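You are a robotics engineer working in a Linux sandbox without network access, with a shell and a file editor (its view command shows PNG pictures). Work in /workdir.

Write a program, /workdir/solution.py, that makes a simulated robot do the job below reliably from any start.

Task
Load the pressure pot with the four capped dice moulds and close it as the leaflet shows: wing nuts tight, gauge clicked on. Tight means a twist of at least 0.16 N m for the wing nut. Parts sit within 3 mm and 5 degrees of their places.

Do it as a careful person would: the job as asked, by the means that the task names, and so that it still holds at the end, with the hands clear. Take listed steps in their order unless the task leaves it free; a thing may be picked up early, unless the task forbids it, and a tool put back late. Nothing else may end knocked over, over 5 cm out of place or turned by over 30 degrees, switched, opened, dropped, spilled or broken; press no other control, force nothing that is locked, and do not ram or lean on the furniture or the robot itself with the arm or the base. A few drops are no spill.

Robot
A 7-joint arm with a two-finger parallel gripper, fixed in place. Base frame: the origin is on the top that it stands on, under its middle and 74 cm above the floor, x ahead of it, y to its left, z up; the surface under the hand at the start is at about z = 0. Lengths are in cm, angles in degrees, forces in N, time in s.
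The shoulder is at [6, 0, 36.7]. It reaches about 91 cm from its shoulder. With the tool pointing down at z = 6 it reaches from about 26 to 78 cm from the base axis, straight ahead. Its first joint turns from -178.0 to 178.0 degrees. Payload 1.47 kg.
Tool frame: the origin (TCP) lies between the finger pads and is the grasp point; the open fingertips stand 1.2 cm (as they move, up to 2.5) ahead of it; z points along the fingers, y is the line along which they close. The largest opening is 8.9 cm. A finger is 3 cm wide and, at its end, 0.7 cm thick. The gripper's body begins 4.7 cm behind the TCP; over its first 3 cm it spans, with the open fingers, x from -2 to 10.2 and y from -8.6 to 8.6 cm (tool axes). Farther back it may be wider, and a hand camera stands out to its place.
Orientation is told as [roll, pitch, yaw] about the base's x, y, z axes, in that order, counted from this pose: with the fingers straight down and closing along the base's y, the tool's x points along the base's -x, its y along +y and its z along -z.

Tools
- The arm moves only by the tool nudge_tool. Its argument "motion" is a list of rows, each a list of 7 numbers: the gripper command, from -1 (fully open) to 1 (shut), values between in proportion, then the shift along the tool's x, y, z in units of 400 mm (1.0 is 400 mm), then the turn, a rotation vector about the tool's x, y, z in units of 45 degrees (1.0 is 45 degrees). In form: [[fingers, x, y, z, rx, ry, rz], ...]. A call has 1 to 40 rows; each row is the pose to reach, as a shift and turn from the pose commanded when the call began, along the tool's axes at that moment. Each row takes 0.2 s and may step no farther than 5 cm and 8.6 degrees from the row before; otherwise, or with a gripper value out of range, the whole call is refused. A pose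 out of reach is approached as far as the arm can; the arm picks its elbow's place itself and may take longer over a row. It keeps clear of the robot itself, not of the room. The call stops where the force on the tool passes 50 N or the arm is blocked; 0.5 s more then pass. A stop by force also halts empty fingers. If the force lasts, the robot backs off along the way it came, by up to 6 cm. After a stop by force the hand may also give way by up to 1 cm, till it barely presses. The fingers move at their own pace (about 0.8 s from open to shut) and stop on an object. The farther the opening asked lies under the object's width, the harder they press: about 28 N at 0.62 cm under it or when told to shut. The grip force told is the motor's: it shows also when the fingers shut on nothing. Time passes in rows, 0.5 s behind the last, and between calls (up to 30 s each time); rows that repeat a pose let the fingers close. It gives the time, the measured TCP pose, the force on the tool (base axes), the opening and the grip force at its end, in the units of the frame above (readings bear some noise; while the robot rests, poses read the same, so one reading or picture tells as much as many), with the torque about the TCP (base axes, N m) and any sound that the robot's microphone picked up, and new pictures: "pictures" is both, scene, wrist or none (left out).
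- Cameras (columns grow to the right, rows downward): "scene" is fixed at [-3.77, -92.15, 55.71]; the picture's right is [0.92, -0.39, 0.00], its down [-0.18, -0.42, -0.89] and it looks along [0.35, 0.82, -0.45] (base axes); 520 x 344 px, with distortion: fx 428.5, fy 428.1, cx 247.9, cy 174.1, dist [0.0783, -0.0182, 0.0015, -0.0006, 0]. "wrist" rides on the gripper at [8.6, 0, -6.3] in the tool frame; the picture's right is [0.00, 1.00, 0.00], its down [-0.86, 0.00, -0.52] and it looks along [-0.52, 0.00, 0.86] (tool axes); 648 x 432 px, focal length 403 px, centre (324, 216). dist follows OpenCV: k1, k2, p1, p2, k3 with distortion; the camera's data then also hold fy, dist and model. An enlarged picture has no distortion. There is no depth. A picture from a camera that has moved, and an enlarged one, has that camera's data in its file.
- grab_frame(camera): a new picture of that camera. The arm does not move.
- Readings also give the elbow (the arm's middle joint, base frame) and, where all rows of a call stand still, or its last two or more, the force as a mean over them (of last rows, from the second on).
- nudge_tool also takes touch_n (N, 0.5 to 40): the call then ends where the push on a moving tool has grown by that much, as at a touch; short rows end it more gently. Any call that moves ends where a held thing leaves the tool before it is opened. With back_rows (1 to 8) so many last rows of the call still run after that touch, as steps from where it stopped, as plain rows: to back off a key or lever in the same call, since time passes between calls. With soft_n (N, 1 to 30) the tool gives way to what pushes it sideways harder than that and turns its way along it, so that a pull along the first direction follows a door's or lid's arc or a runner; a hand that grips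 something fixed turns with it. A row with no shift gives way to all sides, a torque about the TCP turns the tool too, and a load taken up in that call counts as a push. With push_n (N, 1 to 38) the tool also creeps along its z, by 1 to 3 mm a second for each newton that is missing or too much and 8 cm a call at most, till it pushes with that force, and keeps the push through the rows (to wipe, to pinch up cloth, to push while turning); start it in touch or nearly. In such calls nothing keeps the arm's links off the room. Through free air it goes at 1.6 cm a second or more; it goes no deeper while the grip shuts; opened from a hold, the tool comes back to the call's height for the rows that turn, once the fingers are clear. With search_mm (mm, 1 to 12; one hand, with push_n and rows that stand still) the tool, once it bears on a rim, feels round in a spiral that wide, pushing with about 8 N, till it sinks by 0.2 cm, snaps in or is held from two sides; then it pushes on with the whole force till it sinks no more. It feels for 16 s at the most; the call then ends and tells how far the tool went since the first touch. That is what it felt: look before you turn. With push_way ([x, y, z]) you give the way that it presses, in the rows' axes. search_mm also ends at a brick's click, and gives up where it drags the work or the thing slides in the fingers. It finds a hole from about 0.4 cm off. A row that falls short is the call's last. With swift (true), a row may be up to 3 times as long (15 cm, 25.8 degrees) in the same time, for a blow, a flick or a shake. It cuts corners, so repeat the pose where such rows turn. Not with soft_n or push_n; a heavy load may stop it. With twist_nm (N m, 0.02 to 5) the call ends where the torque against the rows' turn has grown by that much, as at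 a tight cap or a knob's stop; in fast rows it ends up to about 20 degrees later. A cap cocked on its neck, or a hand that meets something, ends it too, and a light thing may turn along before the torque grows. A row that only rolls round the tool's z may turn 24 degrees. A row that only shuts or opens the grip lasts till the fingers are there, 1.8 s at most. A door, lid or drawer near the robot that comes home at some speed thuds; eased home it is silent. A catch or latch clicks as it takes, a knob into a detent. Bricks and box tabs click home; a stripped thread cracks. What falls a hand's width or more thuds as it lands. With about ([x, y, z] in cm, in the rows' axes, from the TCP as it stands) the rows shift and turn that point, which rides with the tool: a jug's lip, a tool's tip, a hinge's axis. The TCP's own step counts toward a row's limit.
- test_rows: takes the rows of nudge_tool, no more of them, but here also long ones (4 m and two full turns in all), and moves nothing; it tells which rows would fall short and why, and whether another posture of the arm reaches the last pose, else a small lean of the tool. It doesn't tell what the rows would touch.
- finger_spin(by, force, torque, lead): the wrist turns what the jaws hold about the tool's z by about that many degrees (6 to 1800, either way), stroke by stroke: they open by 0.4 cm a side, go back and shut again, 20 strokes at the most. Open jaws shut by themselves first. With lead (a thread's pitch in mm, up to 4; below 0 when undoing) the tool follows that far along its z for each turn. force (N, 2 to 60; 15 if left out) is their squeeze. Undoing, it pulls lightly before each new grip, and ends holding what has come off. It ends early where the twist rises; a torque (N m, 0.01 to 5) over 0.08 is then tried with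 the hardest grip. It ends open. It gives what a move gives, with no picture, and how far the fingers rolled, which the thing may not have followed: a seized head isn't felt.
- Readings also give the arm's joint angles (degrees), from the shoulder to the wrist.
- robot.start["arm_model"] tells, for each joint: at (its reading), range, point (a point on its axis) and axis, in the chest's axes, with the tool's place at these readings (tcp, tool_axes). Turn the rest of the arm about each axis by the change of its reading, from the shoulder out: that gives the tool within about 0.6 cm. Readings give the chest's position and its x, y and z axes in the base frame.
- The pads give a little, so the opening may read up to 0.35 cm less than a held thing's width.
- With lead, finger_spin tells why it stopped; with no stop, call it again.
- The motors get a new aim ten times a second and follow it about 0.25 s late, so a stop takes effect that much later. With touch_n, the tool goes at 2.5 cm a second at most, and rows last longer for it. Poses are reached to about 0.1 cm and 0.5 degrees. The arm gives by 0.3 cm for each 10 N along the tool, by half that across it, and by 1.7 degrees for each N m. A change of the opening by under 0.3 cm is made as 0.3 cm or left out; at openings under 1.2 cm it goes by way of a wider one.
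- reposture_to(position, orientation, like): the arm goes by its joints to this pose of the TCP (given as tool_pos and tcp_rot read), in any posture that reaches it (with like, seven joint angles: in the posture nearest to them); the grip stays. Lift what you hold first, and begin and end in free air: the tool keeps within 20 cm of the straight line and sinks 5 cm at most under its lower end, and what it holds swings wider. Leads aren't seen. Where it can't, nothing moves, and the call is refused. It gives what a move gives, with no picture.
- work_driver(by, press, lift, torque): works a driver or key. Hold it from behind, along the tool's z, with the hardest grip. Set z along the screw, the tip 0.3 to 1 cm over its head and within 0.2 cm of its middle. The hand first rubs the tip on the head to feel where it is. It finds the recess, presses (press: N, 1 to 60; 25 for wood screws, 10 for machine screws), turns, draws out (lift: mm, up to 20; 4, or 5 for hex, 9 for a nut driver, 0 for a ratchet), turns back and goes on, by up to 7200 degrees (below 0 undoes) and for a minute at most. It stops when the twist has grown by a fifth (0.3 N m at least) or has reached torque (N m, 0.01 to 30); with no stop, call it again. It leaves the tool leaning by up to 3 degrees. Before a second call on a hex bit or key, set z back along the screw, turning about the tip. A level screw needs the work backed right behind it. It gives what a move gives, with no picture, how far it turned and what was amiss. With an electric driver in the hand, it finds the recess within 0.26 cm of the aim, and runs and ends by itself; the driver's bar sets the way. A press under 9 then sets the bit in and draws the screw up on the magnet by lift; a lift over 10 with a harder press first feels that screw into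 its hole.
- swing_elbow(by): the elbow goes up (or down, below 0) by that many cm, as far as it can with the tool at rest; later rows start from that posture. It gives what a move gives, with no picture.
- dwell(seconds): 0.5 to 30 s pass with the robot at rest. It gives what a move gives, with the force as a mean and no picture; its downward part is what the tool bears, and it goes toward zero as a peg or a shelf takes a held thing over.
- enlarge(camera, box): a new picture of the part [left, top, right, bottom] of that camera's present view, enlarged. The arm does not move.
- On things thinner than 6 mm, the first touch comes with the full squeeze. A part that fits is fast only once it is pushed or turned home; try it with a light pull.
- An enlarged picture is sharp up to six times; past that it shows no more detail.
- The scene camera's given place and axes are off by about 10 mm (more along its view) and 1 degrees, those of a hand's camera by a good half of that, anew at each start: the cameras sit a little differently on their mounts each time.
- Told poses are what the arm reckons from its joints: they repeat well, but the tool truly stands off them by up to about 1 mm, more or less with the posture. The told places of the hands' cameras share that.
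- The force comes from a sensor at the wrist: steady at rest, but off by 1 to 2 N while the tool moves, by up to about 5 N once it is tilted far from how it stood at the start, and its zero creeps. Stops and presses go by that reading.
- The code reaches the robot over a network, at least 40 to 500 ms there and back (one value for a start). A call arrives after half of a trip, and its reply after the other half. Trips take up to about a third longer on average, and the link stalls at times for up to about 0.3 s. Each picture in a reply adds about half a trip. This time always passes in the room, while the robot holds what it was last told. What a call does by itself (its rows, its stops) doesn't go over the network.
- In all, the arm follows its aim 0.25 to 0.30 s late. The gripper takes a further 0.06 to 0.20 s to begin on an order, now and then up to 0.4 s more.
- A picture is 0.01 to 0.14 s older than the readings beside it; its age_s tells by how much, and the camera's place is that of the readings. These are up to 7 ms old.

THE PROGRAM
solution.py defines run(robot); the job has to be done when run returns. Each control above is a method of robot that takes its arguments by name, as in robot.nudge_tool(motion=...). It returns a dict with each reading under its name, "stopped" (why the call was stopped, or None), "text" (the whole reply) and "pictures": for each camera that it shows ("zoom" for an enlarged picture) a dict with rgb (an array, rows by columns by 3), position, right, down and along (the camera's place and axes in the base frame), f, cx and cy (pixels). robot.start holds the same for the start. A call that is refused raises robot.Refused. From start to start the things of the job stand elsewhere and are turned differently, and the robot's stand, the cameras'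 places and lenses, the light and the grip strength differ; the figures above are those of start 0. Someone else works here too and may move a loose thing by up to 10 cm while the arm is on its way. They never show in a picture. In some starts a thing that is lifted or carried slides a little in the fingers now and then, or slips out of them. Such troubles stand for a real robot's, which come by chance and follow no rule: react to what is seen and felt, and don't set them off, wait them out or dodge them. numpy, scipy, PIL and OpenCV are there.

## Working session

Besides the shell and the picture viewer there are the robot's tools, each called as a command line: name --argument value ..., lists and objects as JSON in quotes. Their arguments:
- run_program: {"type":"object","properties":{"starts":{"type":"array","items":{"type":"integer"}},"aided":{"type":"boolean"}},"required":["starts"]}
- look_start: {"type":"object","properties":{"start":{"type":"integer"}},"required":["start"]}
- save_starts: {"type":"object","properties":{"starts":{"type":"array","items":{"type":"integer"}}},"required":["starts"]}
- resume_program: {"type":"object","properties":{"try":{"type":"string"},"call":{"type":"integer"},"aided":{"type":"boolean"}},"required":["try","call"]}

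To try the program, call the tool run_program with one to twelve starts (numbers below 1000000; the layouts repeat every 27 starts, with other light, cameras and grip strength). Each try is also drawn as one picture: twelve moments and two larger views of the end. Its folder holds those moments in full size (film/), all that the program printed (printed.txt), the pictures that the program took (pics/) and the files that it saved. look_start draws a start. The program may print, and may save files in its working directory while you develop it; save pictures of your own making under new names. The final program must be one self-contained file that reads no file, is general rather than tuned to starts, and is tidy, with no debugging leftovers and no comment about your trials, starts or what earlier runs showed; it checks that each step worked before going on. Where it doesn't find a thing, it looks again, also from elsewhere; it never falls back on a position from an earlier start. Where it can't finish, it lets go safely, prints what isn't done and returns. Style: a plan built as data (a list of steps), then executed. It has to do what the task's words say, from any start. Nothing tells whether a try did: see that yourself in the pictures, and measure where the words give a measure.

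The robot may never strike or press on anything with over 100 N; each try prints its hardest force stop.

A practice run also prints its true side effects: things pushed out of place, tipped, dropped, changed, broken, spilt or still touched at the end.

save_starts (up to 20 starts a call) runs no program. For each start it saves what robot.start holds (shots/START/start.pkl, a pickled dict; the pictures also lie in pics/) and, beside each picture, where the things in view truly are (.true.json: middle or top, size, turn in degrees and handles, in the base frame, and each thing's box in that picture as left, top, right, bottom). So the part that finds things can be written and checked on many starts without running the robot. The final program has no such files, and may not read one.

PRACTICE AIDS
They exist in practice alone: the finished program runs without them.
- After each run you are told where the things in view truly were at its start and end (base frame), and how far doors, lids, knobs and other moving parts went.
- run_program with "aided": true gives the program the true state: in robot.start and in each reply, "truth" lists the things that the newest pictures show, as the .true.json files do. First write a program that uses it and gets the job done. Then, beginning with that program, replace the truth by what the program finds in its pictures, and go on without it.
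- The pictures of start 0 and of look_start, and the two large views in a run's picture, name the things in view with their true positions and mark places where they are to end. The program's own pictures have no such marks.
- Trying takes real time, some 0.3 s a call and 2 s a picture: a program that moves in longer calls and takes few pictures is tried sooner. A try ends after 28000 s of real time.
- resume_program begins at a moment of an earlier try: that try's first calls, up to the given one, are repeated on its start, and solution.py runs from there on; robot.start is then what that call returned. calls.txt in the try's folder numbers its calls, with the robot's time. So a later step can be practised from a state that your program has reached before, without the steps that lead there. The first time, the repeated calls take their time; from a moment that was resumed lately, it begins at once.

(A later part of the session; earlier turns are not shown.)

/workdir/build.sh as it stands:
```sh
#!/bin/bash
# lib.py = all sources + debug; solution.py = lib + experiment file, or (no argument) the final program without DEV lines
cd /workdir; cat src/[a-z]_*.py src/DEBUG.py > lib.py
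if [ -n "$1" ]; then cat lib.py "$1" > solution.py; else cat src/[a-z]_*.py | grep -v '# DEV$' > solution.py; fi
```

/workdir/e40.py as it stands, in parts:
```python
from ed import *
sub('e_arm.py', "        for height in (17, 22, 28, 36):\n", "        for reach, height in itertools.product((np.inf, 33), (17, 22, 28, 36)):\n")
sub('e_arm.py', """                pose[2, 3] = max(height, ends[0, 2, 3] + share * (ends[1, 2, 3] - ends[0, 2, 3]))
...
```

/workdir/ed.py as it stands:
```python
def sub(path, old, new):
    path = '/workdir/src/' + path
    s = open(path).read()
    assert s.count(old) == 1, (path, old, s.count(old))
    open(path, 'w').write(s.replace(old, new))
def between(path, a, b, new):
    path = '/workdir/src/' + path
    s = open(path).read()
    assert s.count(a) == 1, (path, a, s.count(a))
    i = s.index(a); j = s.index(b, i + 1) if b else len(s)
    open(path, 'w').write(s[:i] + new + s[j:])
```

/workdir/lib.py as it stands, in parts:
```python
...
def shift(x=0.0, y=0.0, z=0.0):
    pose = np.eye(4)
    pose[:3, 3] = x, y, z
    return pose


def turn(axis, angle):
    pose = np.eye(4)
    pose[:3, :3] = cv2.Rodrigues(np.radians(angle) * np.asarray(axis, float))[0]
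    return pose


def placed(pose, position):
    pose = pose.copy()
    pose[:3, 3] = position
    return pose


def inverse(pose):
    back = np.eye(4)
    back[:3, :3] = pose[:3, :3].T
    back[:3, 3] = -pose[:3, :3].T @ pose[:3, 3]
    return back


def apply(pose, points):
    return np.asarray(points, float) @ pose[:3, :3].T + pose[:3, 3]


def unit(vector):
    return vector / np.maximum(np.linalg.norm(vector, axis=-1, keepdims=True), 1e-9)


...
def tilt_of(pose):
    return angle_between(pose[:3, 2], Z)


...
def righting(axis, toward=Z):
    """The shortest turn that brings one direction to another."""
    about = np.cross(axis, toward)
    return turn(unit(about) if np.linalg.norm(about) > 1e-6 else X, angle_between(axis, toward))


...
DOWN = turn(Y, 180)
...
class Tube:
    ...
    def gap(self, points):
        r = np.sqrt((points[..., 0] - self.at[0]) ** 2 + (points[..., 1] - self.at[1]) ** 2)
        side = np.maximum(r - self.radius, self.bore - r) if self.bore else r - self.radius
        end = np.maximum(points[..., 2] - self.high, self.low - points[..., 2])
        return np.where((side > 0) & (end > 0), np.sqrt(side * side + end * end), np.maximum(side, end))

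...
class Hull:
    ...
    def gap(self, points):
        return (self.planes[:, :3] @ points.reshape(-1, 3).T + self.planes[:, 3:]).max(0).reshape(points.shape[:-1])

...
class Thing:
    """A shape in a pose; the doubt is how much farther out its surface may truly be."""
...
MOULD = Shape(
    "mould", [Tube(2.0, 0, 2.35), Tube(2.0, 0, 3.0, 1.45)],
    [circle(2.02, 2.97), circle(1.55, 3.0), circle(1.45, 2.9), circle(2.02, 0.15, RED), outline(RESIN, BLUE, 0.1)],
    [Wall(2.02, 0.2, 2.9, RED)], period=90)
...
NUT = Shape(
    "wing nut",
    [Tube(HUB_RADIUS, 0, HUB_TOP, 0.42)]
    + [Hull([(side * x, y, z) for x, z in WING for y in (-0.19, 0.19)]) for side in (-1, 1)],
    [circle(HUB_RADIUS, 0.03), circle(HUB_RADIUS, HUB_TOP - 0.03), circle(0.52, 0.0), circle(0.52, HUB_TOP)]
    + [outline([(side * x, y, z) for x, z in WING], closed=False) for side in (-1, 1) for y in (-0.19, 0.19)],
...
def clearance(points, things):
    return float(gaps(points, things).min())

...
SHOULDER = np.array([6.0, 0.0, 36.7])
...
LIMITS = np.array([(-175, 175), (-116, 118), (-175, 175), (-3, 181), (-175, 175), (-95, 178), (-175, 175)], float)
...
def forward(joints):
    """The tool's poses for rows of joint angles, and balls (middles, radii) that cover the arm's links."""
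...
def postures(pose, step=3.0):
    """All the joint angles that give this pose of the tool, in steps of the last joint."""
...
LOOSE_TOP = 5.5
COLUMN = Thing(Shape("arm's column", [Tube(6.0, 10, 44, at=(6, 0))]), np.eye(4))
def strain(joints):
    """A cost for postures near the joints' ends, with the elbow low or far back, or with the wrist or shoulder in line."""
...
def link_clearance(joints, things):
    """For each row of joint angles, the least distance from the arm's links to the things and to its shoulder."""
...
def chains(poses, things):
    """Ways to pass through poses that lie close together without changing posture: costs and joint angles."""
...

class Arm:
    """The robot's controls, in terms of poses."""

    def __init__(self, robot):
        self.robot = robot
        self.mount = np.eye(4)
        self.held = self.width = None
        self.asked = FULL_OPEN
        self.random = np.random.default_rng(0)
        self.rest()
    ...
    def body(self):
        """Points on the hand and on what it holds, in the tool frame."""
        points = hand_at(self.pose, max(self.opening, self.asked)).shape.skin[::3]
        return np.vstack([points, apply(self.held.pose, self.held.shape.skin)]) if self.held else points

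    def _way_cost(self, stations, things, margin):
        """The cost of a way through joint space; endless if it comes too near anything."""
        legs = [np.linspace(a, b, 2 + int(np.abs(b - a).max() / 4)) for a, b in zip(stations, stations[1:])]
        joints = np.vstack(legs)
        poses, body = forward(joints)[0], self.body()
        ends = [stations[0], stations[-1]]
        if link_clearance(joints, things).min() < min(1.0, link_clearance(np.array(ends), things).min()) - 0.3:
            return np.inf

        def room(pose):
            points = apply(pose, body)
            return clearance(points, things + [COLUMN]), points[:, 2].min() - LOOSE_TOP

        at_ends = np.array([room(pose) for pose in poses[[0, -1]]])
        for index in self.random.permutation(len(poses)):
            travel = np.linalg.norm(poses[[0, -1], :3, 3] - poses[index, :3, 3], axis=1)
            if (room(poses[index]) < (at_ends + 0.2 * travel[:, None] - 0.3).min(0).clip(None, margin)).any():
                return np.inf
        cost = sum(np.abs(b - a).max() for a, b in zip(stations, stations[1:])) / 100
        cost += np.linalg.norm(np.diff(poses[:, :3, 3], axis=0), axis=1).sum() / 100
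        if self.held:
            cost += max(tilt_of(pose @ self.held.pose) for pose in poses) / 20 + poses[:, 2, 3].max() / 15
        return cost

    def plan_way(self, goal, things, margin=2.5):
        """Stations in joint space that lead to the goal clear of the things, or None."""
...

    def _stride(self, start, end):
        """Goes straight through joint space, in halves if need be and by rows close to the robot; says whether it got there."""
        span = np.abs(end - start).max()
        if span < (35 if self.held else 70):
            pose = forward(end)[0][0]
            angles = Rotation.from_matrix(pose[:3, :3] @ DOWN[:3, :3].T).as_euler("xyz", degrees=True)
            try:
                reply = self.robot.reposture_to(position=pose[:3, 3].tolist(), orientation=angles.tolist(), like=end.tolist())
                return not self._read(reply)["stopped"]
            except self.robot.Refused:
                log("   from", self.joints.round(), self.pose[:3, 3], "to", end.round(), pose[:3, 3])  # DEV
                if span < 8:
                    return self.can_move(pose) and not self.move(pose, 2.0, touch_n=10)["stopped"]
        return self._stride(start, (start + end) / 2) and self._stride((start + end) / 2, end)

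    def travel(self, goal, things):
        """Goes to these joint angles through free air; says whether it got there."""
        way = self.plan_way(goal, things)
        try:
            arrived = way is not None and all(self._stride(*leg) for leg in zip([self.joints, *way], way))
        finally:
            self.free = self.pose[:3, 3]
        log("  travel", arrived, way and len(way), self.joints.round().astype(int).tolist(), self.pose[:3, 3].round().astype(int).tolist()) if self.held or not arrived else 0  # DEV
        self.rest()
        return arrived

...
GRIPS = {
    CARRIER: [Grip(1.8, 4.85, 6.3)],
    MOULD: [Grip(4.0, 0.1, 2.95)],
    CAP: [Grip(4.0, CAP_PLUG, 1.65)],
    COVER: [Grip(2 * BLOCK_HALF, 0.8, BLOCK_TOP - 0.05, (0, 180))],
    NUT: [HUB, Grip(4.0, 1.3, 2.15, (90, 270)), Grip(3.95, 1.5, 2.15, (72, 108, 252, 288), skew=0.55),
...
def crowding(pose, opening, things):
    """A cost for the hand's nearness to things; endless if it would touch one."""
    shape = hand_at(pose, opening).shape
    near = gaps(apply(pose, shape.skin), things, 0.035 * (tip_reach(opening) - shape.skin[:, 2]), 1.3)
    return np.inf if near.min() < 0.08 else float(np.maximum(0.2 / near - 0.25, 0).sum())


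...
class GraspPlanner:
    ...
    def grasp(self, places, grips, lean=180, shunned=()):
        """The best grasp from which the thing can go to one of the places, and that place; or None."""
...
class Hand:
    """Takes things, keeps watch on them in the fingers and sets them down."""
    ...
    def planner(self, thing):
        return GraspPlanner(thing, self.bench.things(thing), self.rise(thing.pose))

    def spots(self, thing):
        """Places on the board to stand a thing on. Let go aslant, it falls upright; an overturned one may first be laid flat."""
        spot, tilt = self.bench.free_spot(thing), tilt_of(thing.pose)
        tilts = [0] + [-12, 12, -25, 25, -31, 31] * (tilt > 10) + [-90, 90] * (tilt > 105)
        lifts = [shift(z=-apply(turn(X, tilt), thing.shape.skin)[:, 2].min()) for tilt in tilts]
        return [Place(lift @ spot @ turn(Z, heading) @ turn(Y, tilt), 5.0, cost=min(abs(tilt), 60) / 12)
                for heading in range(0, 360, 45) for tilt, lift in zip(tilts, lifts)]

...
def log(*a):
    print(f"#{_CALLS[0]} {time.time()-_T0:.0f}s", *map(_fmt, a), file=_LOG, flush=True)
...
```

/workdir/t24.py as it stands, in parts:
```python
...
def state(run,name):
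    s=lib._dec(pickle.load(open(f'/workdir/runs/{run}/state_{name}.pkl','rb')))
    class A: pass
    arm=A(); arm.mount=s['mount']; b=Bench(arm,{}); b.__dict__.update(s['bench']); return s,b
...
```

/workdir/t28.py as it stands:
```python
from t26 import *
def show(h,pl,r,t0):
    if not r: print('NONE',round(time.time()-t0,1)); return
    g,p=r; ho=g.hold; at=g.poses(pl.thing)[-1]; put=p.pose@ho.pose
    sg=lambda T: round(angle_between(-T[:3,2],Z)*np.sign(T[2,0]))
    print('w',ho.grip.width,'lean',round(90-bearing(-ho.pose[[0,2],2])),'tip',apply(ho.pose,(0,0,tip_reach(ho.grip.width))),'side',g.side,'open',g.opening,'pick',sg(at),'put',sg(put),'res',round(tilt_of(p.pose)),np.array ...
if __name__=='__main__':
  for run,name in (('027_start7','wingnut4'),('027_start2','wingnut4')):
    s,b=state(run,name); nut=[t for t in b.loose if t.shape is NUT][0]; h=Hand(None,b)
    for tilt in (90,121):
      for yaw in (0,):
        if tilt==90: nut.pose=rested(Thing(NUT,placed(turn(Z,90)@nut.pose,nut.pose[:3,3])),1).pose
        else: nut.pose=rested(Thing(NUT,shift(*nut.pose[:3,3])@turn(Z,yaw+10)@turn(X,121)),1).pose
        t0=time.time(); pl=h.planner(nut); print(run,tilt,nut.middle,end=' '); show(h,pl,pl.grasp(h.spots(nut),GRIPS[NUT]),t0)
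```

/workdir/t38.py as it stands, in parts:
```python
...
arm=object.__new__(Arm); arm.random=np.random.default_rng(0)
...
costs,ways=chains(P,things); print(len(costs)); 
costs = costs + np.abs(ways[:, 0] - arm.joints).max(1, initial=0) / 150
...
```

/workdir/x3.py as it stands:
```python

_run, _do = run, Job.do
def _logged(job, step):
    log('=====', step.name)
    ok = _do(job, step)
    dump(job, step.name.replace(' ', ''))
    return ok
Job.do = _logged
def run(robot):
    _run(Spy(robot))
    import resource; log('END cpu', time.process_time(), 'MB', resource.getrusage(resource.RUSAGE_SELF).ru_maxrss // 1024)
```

```bash
cd /workdir && cat >> t38.py <<'EOF'
goal=ways[costs.argmin(),0]
J=np.linspace(arm.joints,goal,11); 
for j,pose in zip(J,forward(J)[0]):
    pts=apply(pose,arm.body()); print(pose[:3,3].round(0),pose[:3,2],{t.shape.name:round(float(t.gap(pts).min()),1) for t in things+[COLUMN] if t.gap(pts).min()<4},link_clearance(j[None],things))
o=costs.argsort(); print(np.c_[ways[o[::8],0].round(),costs[o[::8]]])
EOF
python t38.py | tail -32
```

```text
[11.53  4.51]
[41.  2.  9.] [ 0.01 -0.   -1.  ] {'leaflet': 2.8} [11.53]
[38. -1.  5.] [-0.08  0.05 -1.  ] {'table': 2.5, 'board': 1.5, 'leaflet': 3.7} [11.86]
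[34. -2.  2.] [-0.14  0.13 -0.98] {'table': -0.7, 'board': -0.5, 'cover': 2.4} [9.63]
[31. -2. -0.] [-0.17  0.24 -0.96] {'table': -3.2, 'board': -0.5, 'cover': 1.2, 'wing nut': 1.7} [6.93]
[29. -1. -2.] [-0.16  0.36 -0.92] {'table': -4.8, 'board': -0.5, 'cover': 3.0, 'wing nut': -0.7} [5.96]
[28.  1. -2.] [-0.11  0.48 -0.87] {'table': -5.6, 'board': -0.5, 'wing nut': -0.7} [4.58]
[28.  3. -2.] [-0.01  0.59 -0.81] {'table': -5.4, 'board': -0.5, 'wing nut': -0.8} [3.93]
[30.  4. -0.] [ 0.12  0.67 -0.73] {'table': -4.0, 'board': -0.5, 'wing nut': -0.4} [3.75]
[33.  5.  2.] [ 0.28  0.71 -0.64] {'table': -1.5, 'board': -0.5, 'pot': 3.3, 'wing nut': 1.3} [3.62]
[36.  4.  5.] [ 0.46  0.7  -0.54] {'table': 2.0, 'board': 1.0, 'wing nut': 3.4} [3.94]
[40.  2.  9.] [ 0.64  0.64 -0.42] {} [4.51]
[[-115.     78.     44.    164.    -27.     -7.   -102.      2.71]
 [-116.     78.     51.    165.      0.     -7.   -123.      2.93]
 [-112.     87.     63.    142.    128.    -13.    117.      3.31]
 [-112.     87.     63.    142.    128.    -13.    117.      3.34]
 [-116.     79.     56.    164.     20.     -7.   -138.      3.41]
 [-116.     79.     57.    164.     24.     -7.   -141.      3.53]
 [-110.     86.     58.    138.    152.    -12.     90.      3.63]
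 [  48.     64.    -60.    161.    134.    118.   -159.      3.79]
 [-115.     90.     66.    147.    108.    -16.    138.      4.  ]
 [-115.     90.     66.    147.    108.    -16.    138.      4.51]
 [  93.    -43.   -131.    155.     96.     34.    171.      5.86]
 [  64.    -78.   -134.    164.    -20.     -7.   -108.      6.37]
 [  64.    -78.   -126.    164.     12.     -7.   -132.      6.5 ]
 [  66.    -89.   -115.    145.    114.    -14.    132.      6.72]
 [  66.    -89.   -115.    145.    114.    -14.    132.      6.76]
 [  66.    -89.   -115.    145.    114.    -14.    132.      6.86]
 [-135.    -60.    121.    161.    130.    114.   -162.      7.06]
 [  70.    -86.   -122.    138.    149.    -12.     93.      7.19]
 [  93.    -43.   -131.    155.     96.     34.    171.      7.42]
 [  73.    -82.   -138.    138.   -152.    -12.     24.      7.97]]
```

```bash
cd /workdir && cp lib.py lib_old.py && cat > e44.py <<'EOF'
from ed import *
between('e_arm.py', "    def _way_cost(self", "    def _stride(self", "")
sub('e_arm.py', "        way = self.plan_way(goal, things)\n", "        way = Router(self, goal, things).way()\n")
sub('e_arm.py', "class Arm:\n", '''class Router:
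    """Finds a way through joint space that keeps clear of the things, and keeps a held thing low and as it stands."""

    def __init__(self, arm, goal, things):
        self.held, self.body, self.random, self.things = arm.held, arm.body(), arm.random, things
        self.ends = np.array([arm.joints, goal])
        self.poses = forward(self.ends)[0]
        self.room = np.array([self._room(pose) for pose in self.poses])
        self.link_room = min(1.0, link_clearance(self.ends, things).min()) - 0.3

    def _room(self, pose):
        points = apply(pose, self.body)
        return clearance(points, self.things + [COLUMN]), points[:, 2].min() - LOOSE_TOP

    def _is_clear(self, pose):
        """Whether the hand has room in a pose: the more, the farther it is from the ends of the way."""
        travel = np.linalg.norm(self.poses[:, :3, 3] - pose[:3, 3], axis=1)
        return (self._room(pose) >= (self.room + 0.2 * travel[:, None] - 0.3).min(0).clip(None, 2.5)).all()

    def _burden(self, poses):
        """How high and how tilted the held thing gets in these poses."""
        return np.array([poses[:, 2, 3].max(), max(tilt_of(pose @ self.held.pose) for pose in poses)])

    def _leg_cost(self, start, end):
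        joints = np.linspace(start, end, 2 + int(np.abs(end - start).max() / 4))
        poses = forward(joints)[0]
        if link_clearance(joints, self.things).min() < self.link_room or not all(map(self._is_clear, self.random.permutation(poses))):
            return np.inf
        cost = np.linalg.norm(np.diff(poses[:, :3, 3], axis=0), axis=1).sum() / 100
        return cost + ((self._burden(poses) - self._burden(self.poses)).clip(0) / (20, 25)).sum() if self.held else cost

    def _stations(self):
        """Joint angles to go by: poses along the straight way that are lifted and drawn in, and some at random."""
        (start, goal), stations = self.ends, []
        for share, reach, height in itertools.product(np.linspace(0, 1, 5), (np.inf, 33), (17, 22, 28, 36)):
            joints = start + share * (goal - start)
            pose, between = forward(joints)[0][0], self.poses[0] + share * (self.poses[1] - self.poses[0])
            out = pose[:2, 3] - SHOULDER[:2]
            position = *(pose[:2, 3] - unit(out) * max(np.linalg.norm(out) - reach, 0)), max(height, between[2, 3])
            if self.held:
                pose = righting((pose @ self.held.pose)[:3, 2], (between @ self.held.pose)[:3, 2]) @ pose
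            near = postures(placed(pose, position))
            if len(near):
                stations.append(near[np.argmin(np.linalg.norm(near - joints, axis=1) + 10 * strain(near))])
        for spread in np.linspace(12, 45, 150):
            stations.append(start + self.random.random() * (goal - start) + self.random.normal((0, -8, 0, -8, 0, 0, 0), spread))
        stations = np.clip(stations, LIMITS[:, 0] + 1, LIMITS[:, 1] - 1)
        stations = stations[link_clearance(stations, self.things) > self.link_room]
        return stations[list(map(self._is_clear, forward(stations)[0]))]

    def way(self):
        """The stations of the way, the goal last; or None."""
        if self._leg_cost(*self.ends) < (0.5 if self.held else np.inf):
            return self.ends[1:]
        stations = np.vstack([self.ends, self._stations()])
        spans = np.abs(stations[:, None] - stations).max(2) / 100
        heap, reached, tries = [(0.0, 0.0, True, [0])], set(), 600
        while heap and tries:
            bound, cost, tried, way = heapq.heappop(heap)
            if way[-1] in reached:
                continue
            if not tried:
                extra, tries = self._leg_cost(*stations[way[-2:]]), tries - 1
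                if extra < np.inf:
                    heapq.heappush(heap, (bound + extra, cost + extra, True, way))
            elif way[-1] == 1:
                return stations[way[1:]]
            else:
                reached.add(way[-1])
                for index, span in enumerate(spans[way[-1]] + 0.05):
                    heapq.heappush(heap, (cost + span + 2 * spans[index, 1], cost + span, False, way + [index]))
        return None


class Arm:
''')
sub('e_arm.py', "        log(\"  travel\", arrived, way and len(way),", "        log(\"  travel\", arrived, way is not None and len(way),")
EOF
python e44.py && ./build.sh x4.py && cat > t39.py <<'EOF'
from t28 import *
import lib, lib_old
lib.log=lambda *a: None
def mkarm(L,joints,held,op):
    arm=object.__new__(L.Arm); arm.random=np.random.default_rng(0); arm.joints=joints; arm.pose=forward(joints)[0][0]; arm.opening=op; arm.asked=op; arm.held=held; return arm
def stats(j0,w,held):
    if w is None: return (np.nan,)*4
    J=np.vstack([np.linspace(a,b,15) for a,b in zip([j0,*w],w)]); P=forward(J)[0]
    return len(w),P[:,2,3].max(),max(tilt_of(p@held.pose) for p in P) if held else 0,sum(np.abs(b-a).max() for a,b in zip([j0,*w],w))
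s,b=state('028_start26','nograsp2'); nut=b.loose[0]; h=Hand(None,b)
nut.pose=shift(-.1,-.4)@nut.pose
pl=h.planner(nut); g,p=pl.grasp(h.spots(nut),GRIPS[NUT])
held=Thing(NUT,inverse(g.poses(nut)[-1])@nut.pose); j0=np.array([-11,11,12,154,-9,15,8.]); things=b.things(nut)
costs,ways=chains(p.poses(g.hold),things); costs = costs + np.abs(ways[:, 0] - j0).max(1, initial=0) / 150
for i in costs.argsort()[[0,5,10,20]]:
    t0=time.time(); w=Router(mkarm(lib,j0,held,3.9),ways[i,0],things).way(); print(stats(j0,w,held),round(time.time()-t0,1))
rng=np.random.default_rng(3); R=[]
things=b.room+[b.pot]
while len(R)<50:
    isheld=len(R)%2; hold=shift(0,0,2.5)@turn(Y,rng.choice([0,0,15,-15]) if isheld else rng.uniform(-50,50))@DOWN
    held=Thing(MOULD,inverse(hold)) if isheld else None
    js=[]
    for k in range(2):
        for _ in range(100):
            pos=(rng.uniform(10,48),rng.uniform(-25,65),6) if k==0 or not isheld else (26.5+rng.uniform(-4,4),20+rng.uniform(-4,4),12.5)
            pose=shift(*pos)@turn(Z,rng.uniform(0,360))@hold
            if crowding(pose,4.0,things+[COLUMN])==np.inf: continue
            c,w=chains([pose],things)
            if len(c) and c[0]<4:
                if k: c=c+np.abs(w[:,0]-js[0]).max(1)/150
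                js.append(w[c.argmin(),0]); break
    if len(js)<2: continue
    t0=time.time(); w1=mkarm(lib_old,js[0],held,4.0).plan_way(js[1],things); t1=time.time(); w2=Router(mkarm(lib,js[0],held,4.0),js[1],things).way(); t2=time.time()
    R.append((isheld,*stats(js[0],w1,held),t1-t0,*stats(js[0],w2,held),t2-t1))
R=np.array(R)
for k in (0,1):
    m=R[R[:,0]==k]; print('held',k,'fail',np.isnan(m[:,1]).sum(),np.isnan(m[:,6]).sum()); print(np.nanmean(m,0)); print(np.nanmax(m,0))
print(R[R[:,0]==1].round(1))
EOF
python t39.py
```

```text
(3, np.float64(17.000000000000007), 92.96010019374401, np.float64(149.95102896084882)) 2.2
(nan, nan, nan, nan) 4.1
(2, np.float64(15.814328121611018), 94.05629324651463, np.float64(172.3646486744666)) 0.7
(nan, nan, nan, nan) 4.6
held 0 fail 3 0
[  0.     3.64  22.1    0.   156.85   0.5    2.56  22.29   0.   120.89   0.62]
[  0.     6.    38.04   0.   353.19   1.18   4.    37.     0.   217.04   2.41]
held 1 fail 0 6
[  1.     3.12  22.46  15.92 139.01   0.52   2.05  18.1    5.55  98.24   1.6 ]
[  1.     6.    39.74  54.6  306.47   0.82   3.    25.78  16.79 198.61   6.98]
[[  1.    4.   19.3   5.3 118.1   0.4   2.   19.3   6.  118.1   2.4]
 [  1.    3.   17.1   1.3  49.8   0.8   2.   17.    1.7  41.2   0.6]
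 [  1.    4.   20.6  16.5 306.5   0.5   3.   20.8  16.8 198.6   2.1]
 [  1.    3.   39.5  54.6 255.9   0.4   nan   nan   nan   nan   2.9]
 [  1.    1.   18.4   1.  129.    0.6   1.   18.4   1.  129.    0.5]
 [  1.    3.   36.   44.  216.4   0.4   2.   25.8   5.8  96.9   1.6]
 [  1.    4.   17.7   4.5 138.6   0.7   2.   19.5  11.6 110.4   2.7]
 [  1.    2.   30.5  44.1 104.9   0.3   2.   17.4   1.9  92.2   0.4]
 [  1.    4.   17.2   0.2  78.4   0.5   2.   17.1   0.9  75.4   0.4]
 [  1.    2.   33.3  49.3 156.6   0.3   nan   nan   nan   nan   2.3]
 [  1.    3.   21.4   9.  136.    0.5   2.   17.8   7.6 126.7   0.8]
 [  1.    4.   17.    1.6 114.9   0.5   2.   17.    3.3 114.9   0.4]
 [  1.    2.   18.4   4.1 127.3   0.3   2.   17.    6.3 112.5   0.3]
 [  1.    4.   17.    0.8  61.4   0.5   2.   17.    4.5  48.7   0.4]
 [  1.    4.   17.1   1.4  96.    0.5   2.   17.    1.6  78.4   0.5]
 [  1.    3.   20.9  19.1 183.7   0.7   2.   18.7  14.2 165.2   0.9]
 [  1.    4.   19.5   8.8 254.7   0.8   nan   nan   nan   nan   4.6]
 [  1.    2.   39.7  51.2 186.6   0.7   nan   nan   nan   nan   3.1]
 [  1.    2.   20.4  29.9 192.7   0.8   nan   nan   nan   nan   7. ]
 [  1.    6.   17.    1.2 100.8   0.5   3.   17.    2.3  86.2   0.7]
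 [  1.    4.   17.    0.7  57.2   0.5   3.   17.    1.1  49.2   1. ]
 [  1.    4.   17.    1.6  86.6   0.6   2.   17.    6.9  69.8   0.6]
 [  1.    1.   16.2   7.8  57.    0.5   1.   16.2   7.8  57.    0.3]
 [  1.    3.   36.   31.1 177.8   0.5   nan   nan   nan   nan   2.5]
 [  1.    2.   17.5   8.9  88.1   0.5   2.   17.    4.1  96.1   0.8]]
```

```bash
cd /workdir && cat > e45.py <<'EOF'
from ed import *
between('e_arm.py', "        heap, reached, tries = ", "\n\nclass Arm", '''        heap, reached, tries = [(0.0, 0.0, True, [0])], set(), 500
        while heap:
            bound, cost, tried, way = heapq.heappop(heap)
            if way[-1] in reached or not (tried or tries):
                continue
            if not tried:
                extra, tries = self._leg_cost(*stations[way[-2:]]), tries - 1
                if extra < np.inf:
                    heapq.heappush(heap, (bound + extra, cost + extra, True, way))
            elif way[-1] == 1:
                return stations[way[1:]]
            else:
                reached.add(way[-1])
                for index, span in enumerate(spans[way[-1]] + 0.05):
                    heapq.heappush(heap, (cost + span + 2 * spans[index, 1], cost + span, False, way + [index]))
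        return None
''')
EOF
python e45.py && ./build.sh x4.py && python t39.py | head -36
```

```text
(3, np.float64(17.000000000000007), 92.96010019374401, np.float64(149.95102896084882)) 2.4
(nan, nan, nan, nan) 4.1
(2, np.float64(15.814328121611018), 94.05629324651463, np.float64(172.3646486744666)) 0.6
(nan, nan, nan, nan) 3.6
held 0 fail 3 0
[  0.     3.64  22.1    0.   156.85   0.43   2.56  22.29   0.   120.89   0.57]
[  0.     6.    38.04   0.   353.19   0.7    4.    37.     0.   217.04   2.11]
held 1 fail 0 4
[  1.     3.12  22.46  15.92 139.01   0.48   2.05  18.43   7.4   99.63   1.27]
[  1.     6.    39.74  54.6  306.47   0.73   3.    25.78  32.71 198.61   3.73]
[[  1.    4.   19.3   5.3 118.1   0.4   2.   19.3   6.  118.1   1.8]
 [  1.    3.   17.1   1.3  49.8   0.5   2.   17.    1.7  41.2   0.6]
 [  1.    4.   20.6  16.5 306.5   0.3   3.   20.8  16.8 198.6   1.6]
 [  1.    3.   39.5  54.6 255.9   0.3   2.   20.6  32.7 128.4   2.4]
 [  1.    1.   18.4   1.  129.    0.7   1.   18.4   1.  129.    0.8]
 [  1.    3.   36.   44.  216.4   0.4   2.   25.8   5.8  96.9   1.5]
 [  1.    4.   17.7   4.5 138.6   0.6   2.   19.5  11.6 110.4   2.8]
 [  1.    2.   30.5  44.1 104.9   0.3   2.   17.4   1.9  92.2   0.4]
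 [  1.    4.   17.2   0.2  78.4   0.6   2.   17.1   0.9  75.4   0.6]
 [  1.    2.   33.3  49.3 156.6   0.2   nan   nan   nan   nan   2. ]
 [  1.    3.   21.4   9.  136.    0.5   2.   17.8   7.6 126.7   0.8]
 [  1.    4.   17.    1.6 114.9   0.5   2.   17.    3.3 114.9   0.4]
 [  1.    2.   18.4   4.1 127.3   0.3   2.   17.    6.3 112.5   0.3]
 [  1.    4.   17.    0.8  61.4   0.5   2.   17.    4.5  48.7   0.4]
 [  1.    4.   17.1   1.4  96.    0.6   2.   17.    1.6  78.4   0.5]
 [  1.    3.   20.9  19.1 183.7   0.6   2.   18.7  14.2 165.2   0.9]
 [  1.    4.   19.5   8.8 254.7   0.6   nan   nan   nan   nan   3.4]
 [  1.    2.   39.7  51.2 186.6   0.5   nan   nan   nan   nan   1.7]
 [  1.    2.   20.4  29.9 192.7   0.5   nan   nan   nan   nan   3.7]
 [  1.    6.   17.    1.2 100.8   0.7   3.   17.    2.3  86.2   0.7]
 [  1.    4.   17.    0.7  57.2   0.5   3.   17.    1.1  49.2   0.8]
 [  1.    4.   17.    1.6  86.6   0.5   2.   17.    6.9  69.8   0.6]
 [  1.    1.   16.2   7.8  57.    0.5   1.   16.2   7.8  57.    0.3]
 [  1.    3.   36.   31.1 177.8   0.4   2.   22.7  17.2  97.2   2.1]
 [  1.    2.   17.5   8.9  88.1   0.5   2.   17.    4.1  96.1   0.9]]
```

```bash
cd /workdir && cat > e46.py <<'EOF'
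from ed import *
sub('e_arm.py', """        stations = np.clip(stations, LIMITS[:, 0] + 1, LIMITS[:, 1] - 1)
""", """        stations = np.unique(np.clip(stations, LIMITS[:, 0] + 1, LIMITS[:, 1] - 1), axis=0)
""")
between('e_arm.py', "        heap, reached, tries = ", "\n\nclass Arm", '''        heap, reached, tries = [(0.0, 0.0, True, [0])], set(), np.zeros(len(stations))
        while heap:
            bound, cost, tried, way = heapq.heappop(heap)
            if way[-1] in reached or not tried and tries.sum() > 700:
                continue
            if not tried:
                tries[way[-1]] += 1
                extra = self._leg_cost(*stations[way[-2:]])
                if extra < np.inf:
                    heapq.heappush(heap, (bound + extra, cost + extra, True, way))
            elif way[-1] == 1:
                return stations[way[1:]]
            else:
                reached.add(way[-1])
                for index, span in enumerate(spans[way[-1]] + 0.05):
                    bound = cost + span + 2 * spans[index, 1] + 0.2 * tries[index] * (index > 1)
                    heapq.heappush(heap, (bound, cost + span, False, way + [index]))
        return None
''')
EOF
python e46.py && ./build.sh x4.py && python t39.py | head -36
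```

```text
(3, np.float64(17.000000000000007), 92.96010019374401, np.float64(149.95102896084882)) 1.3
(nan, nan, nan, nan) 6.0
(2, np.float64(15.814328121611018), 94.05629324651463, np.float64(172.3646486744666)) 0.9
(nan, nan, nan, nan) 6.7
held 0 fail 3 0
[  0.     3.64  22.1    0.   156.85   0.5    2.48  22.97   0.   119.14   0.55]
[  0.     6.    38.04   0.   353.19   1.01   4.    37.     0.   218.41   1.99]
held 1 fail 0 1
[  1.     3.12  22.46  15.92 139.01   0.54   2.08  18.5    9.66 108.63   1.44]
[  1.     6.    39.74  54.6  306.47   0.83   3.    25.78  36.07 205.08   6.44]
[[  1.    4.   19.3   5.3 118.1   0.6   2.   19.3   6.  118.1   1.9]
 [  1.    3.   17.1   1.3  49.8   0.7   2.   17.    1.7  41.2   0.3]
 [  1.    4.   20.6  16.5 306.5   0.3   3.   18.5  12.3 185.2   0.9]
 [  1.    3.   39.5  54.6 255.9   0.3   2.   20.6  32.7 128.4   3.1]
 [  1.    1.   18.4   1.  129.    0.5   1.   18.4   1.  129.    0.5]
 [  1.    3.   36.   44.  216.4   0.4   2.   25.8   5.8  96.9   0.9]
 [  1.    4.   17.7   4.5 138.6   0.6   2.   19.5  11.6 110.4   1.8]
 [  1.    2.   30.5  44.1 104.9   0.3   2.   17.4   1.9  92.2   0.5]
 [  1.    4.   17.2   0.2  78.4   0.8   2.   17.1   0.9  75.4   0.4]
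 [  1.    2.   33.3  49.3 156.6   0.4   3.   22.8  16.7 158.4   1.8]
 [  1.    3.   21.4   9.  136.    0.5   2.   17.8   7.6 126.7   0.7]
 [  1.    4.   17.    1.6 114.9   0.6   2.   17.    3.3 114.9   0.6]
 [  1.    2.   18.4   4.1 127.3   0.3   2.   17.    6.3 112.5   0.3]
 [  1.    4.   17.    0.8  61.4   0.5   2.   17.    4.5  48.7   0.4]
 [  1.    4.   17.1   1.4  96.    0.5   2.   17.    1.6  78.4   0.4]
 [  1.    3.   20.9  19.1 183.7   0.7   2.   18.7  14.2 165.2   0.7]
 [  1.    4.   19.5   8.8 254.7   0.8   2.   18.4  36.1 166.1   4.9]
 [  1.    2.   39.7  51.2 186.6   0.5   nan   nan   nan   nan   2.9]
 [  1.    2.   20.4  29.9 192.7   0.6   2.   18.1  28.2 205.1   6.4]
 [  1.    6.   17.    1.2 100.8   0.6   3.   17.    2.3  86.2   0.7]
 [  1.    4.   17.    0.7  57.2   0.5   3.   17.    1.1  47.9   0.5]
 [  1.    4.   17.    1.6  86.6   0.5   2.   17.    6.9  69.8   0.4]
 [  1.    1.   16.2   7.8  57.    0.5   1.   16.2   7.8  57.    0.4]
 [  1.    3.   36.   31.1 177.8   0.7   2.   22.7  17.2  97.2   3.8]
 [  1.    2.   17.5   8.9  88.1   0.6   2.   17.    4.1  96.1   0.7]]
```

```bash
cd /workdir && ./build.sh x3.py && python -c "import solution" && rm -f log.txt; nproc
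```

```text
2
```

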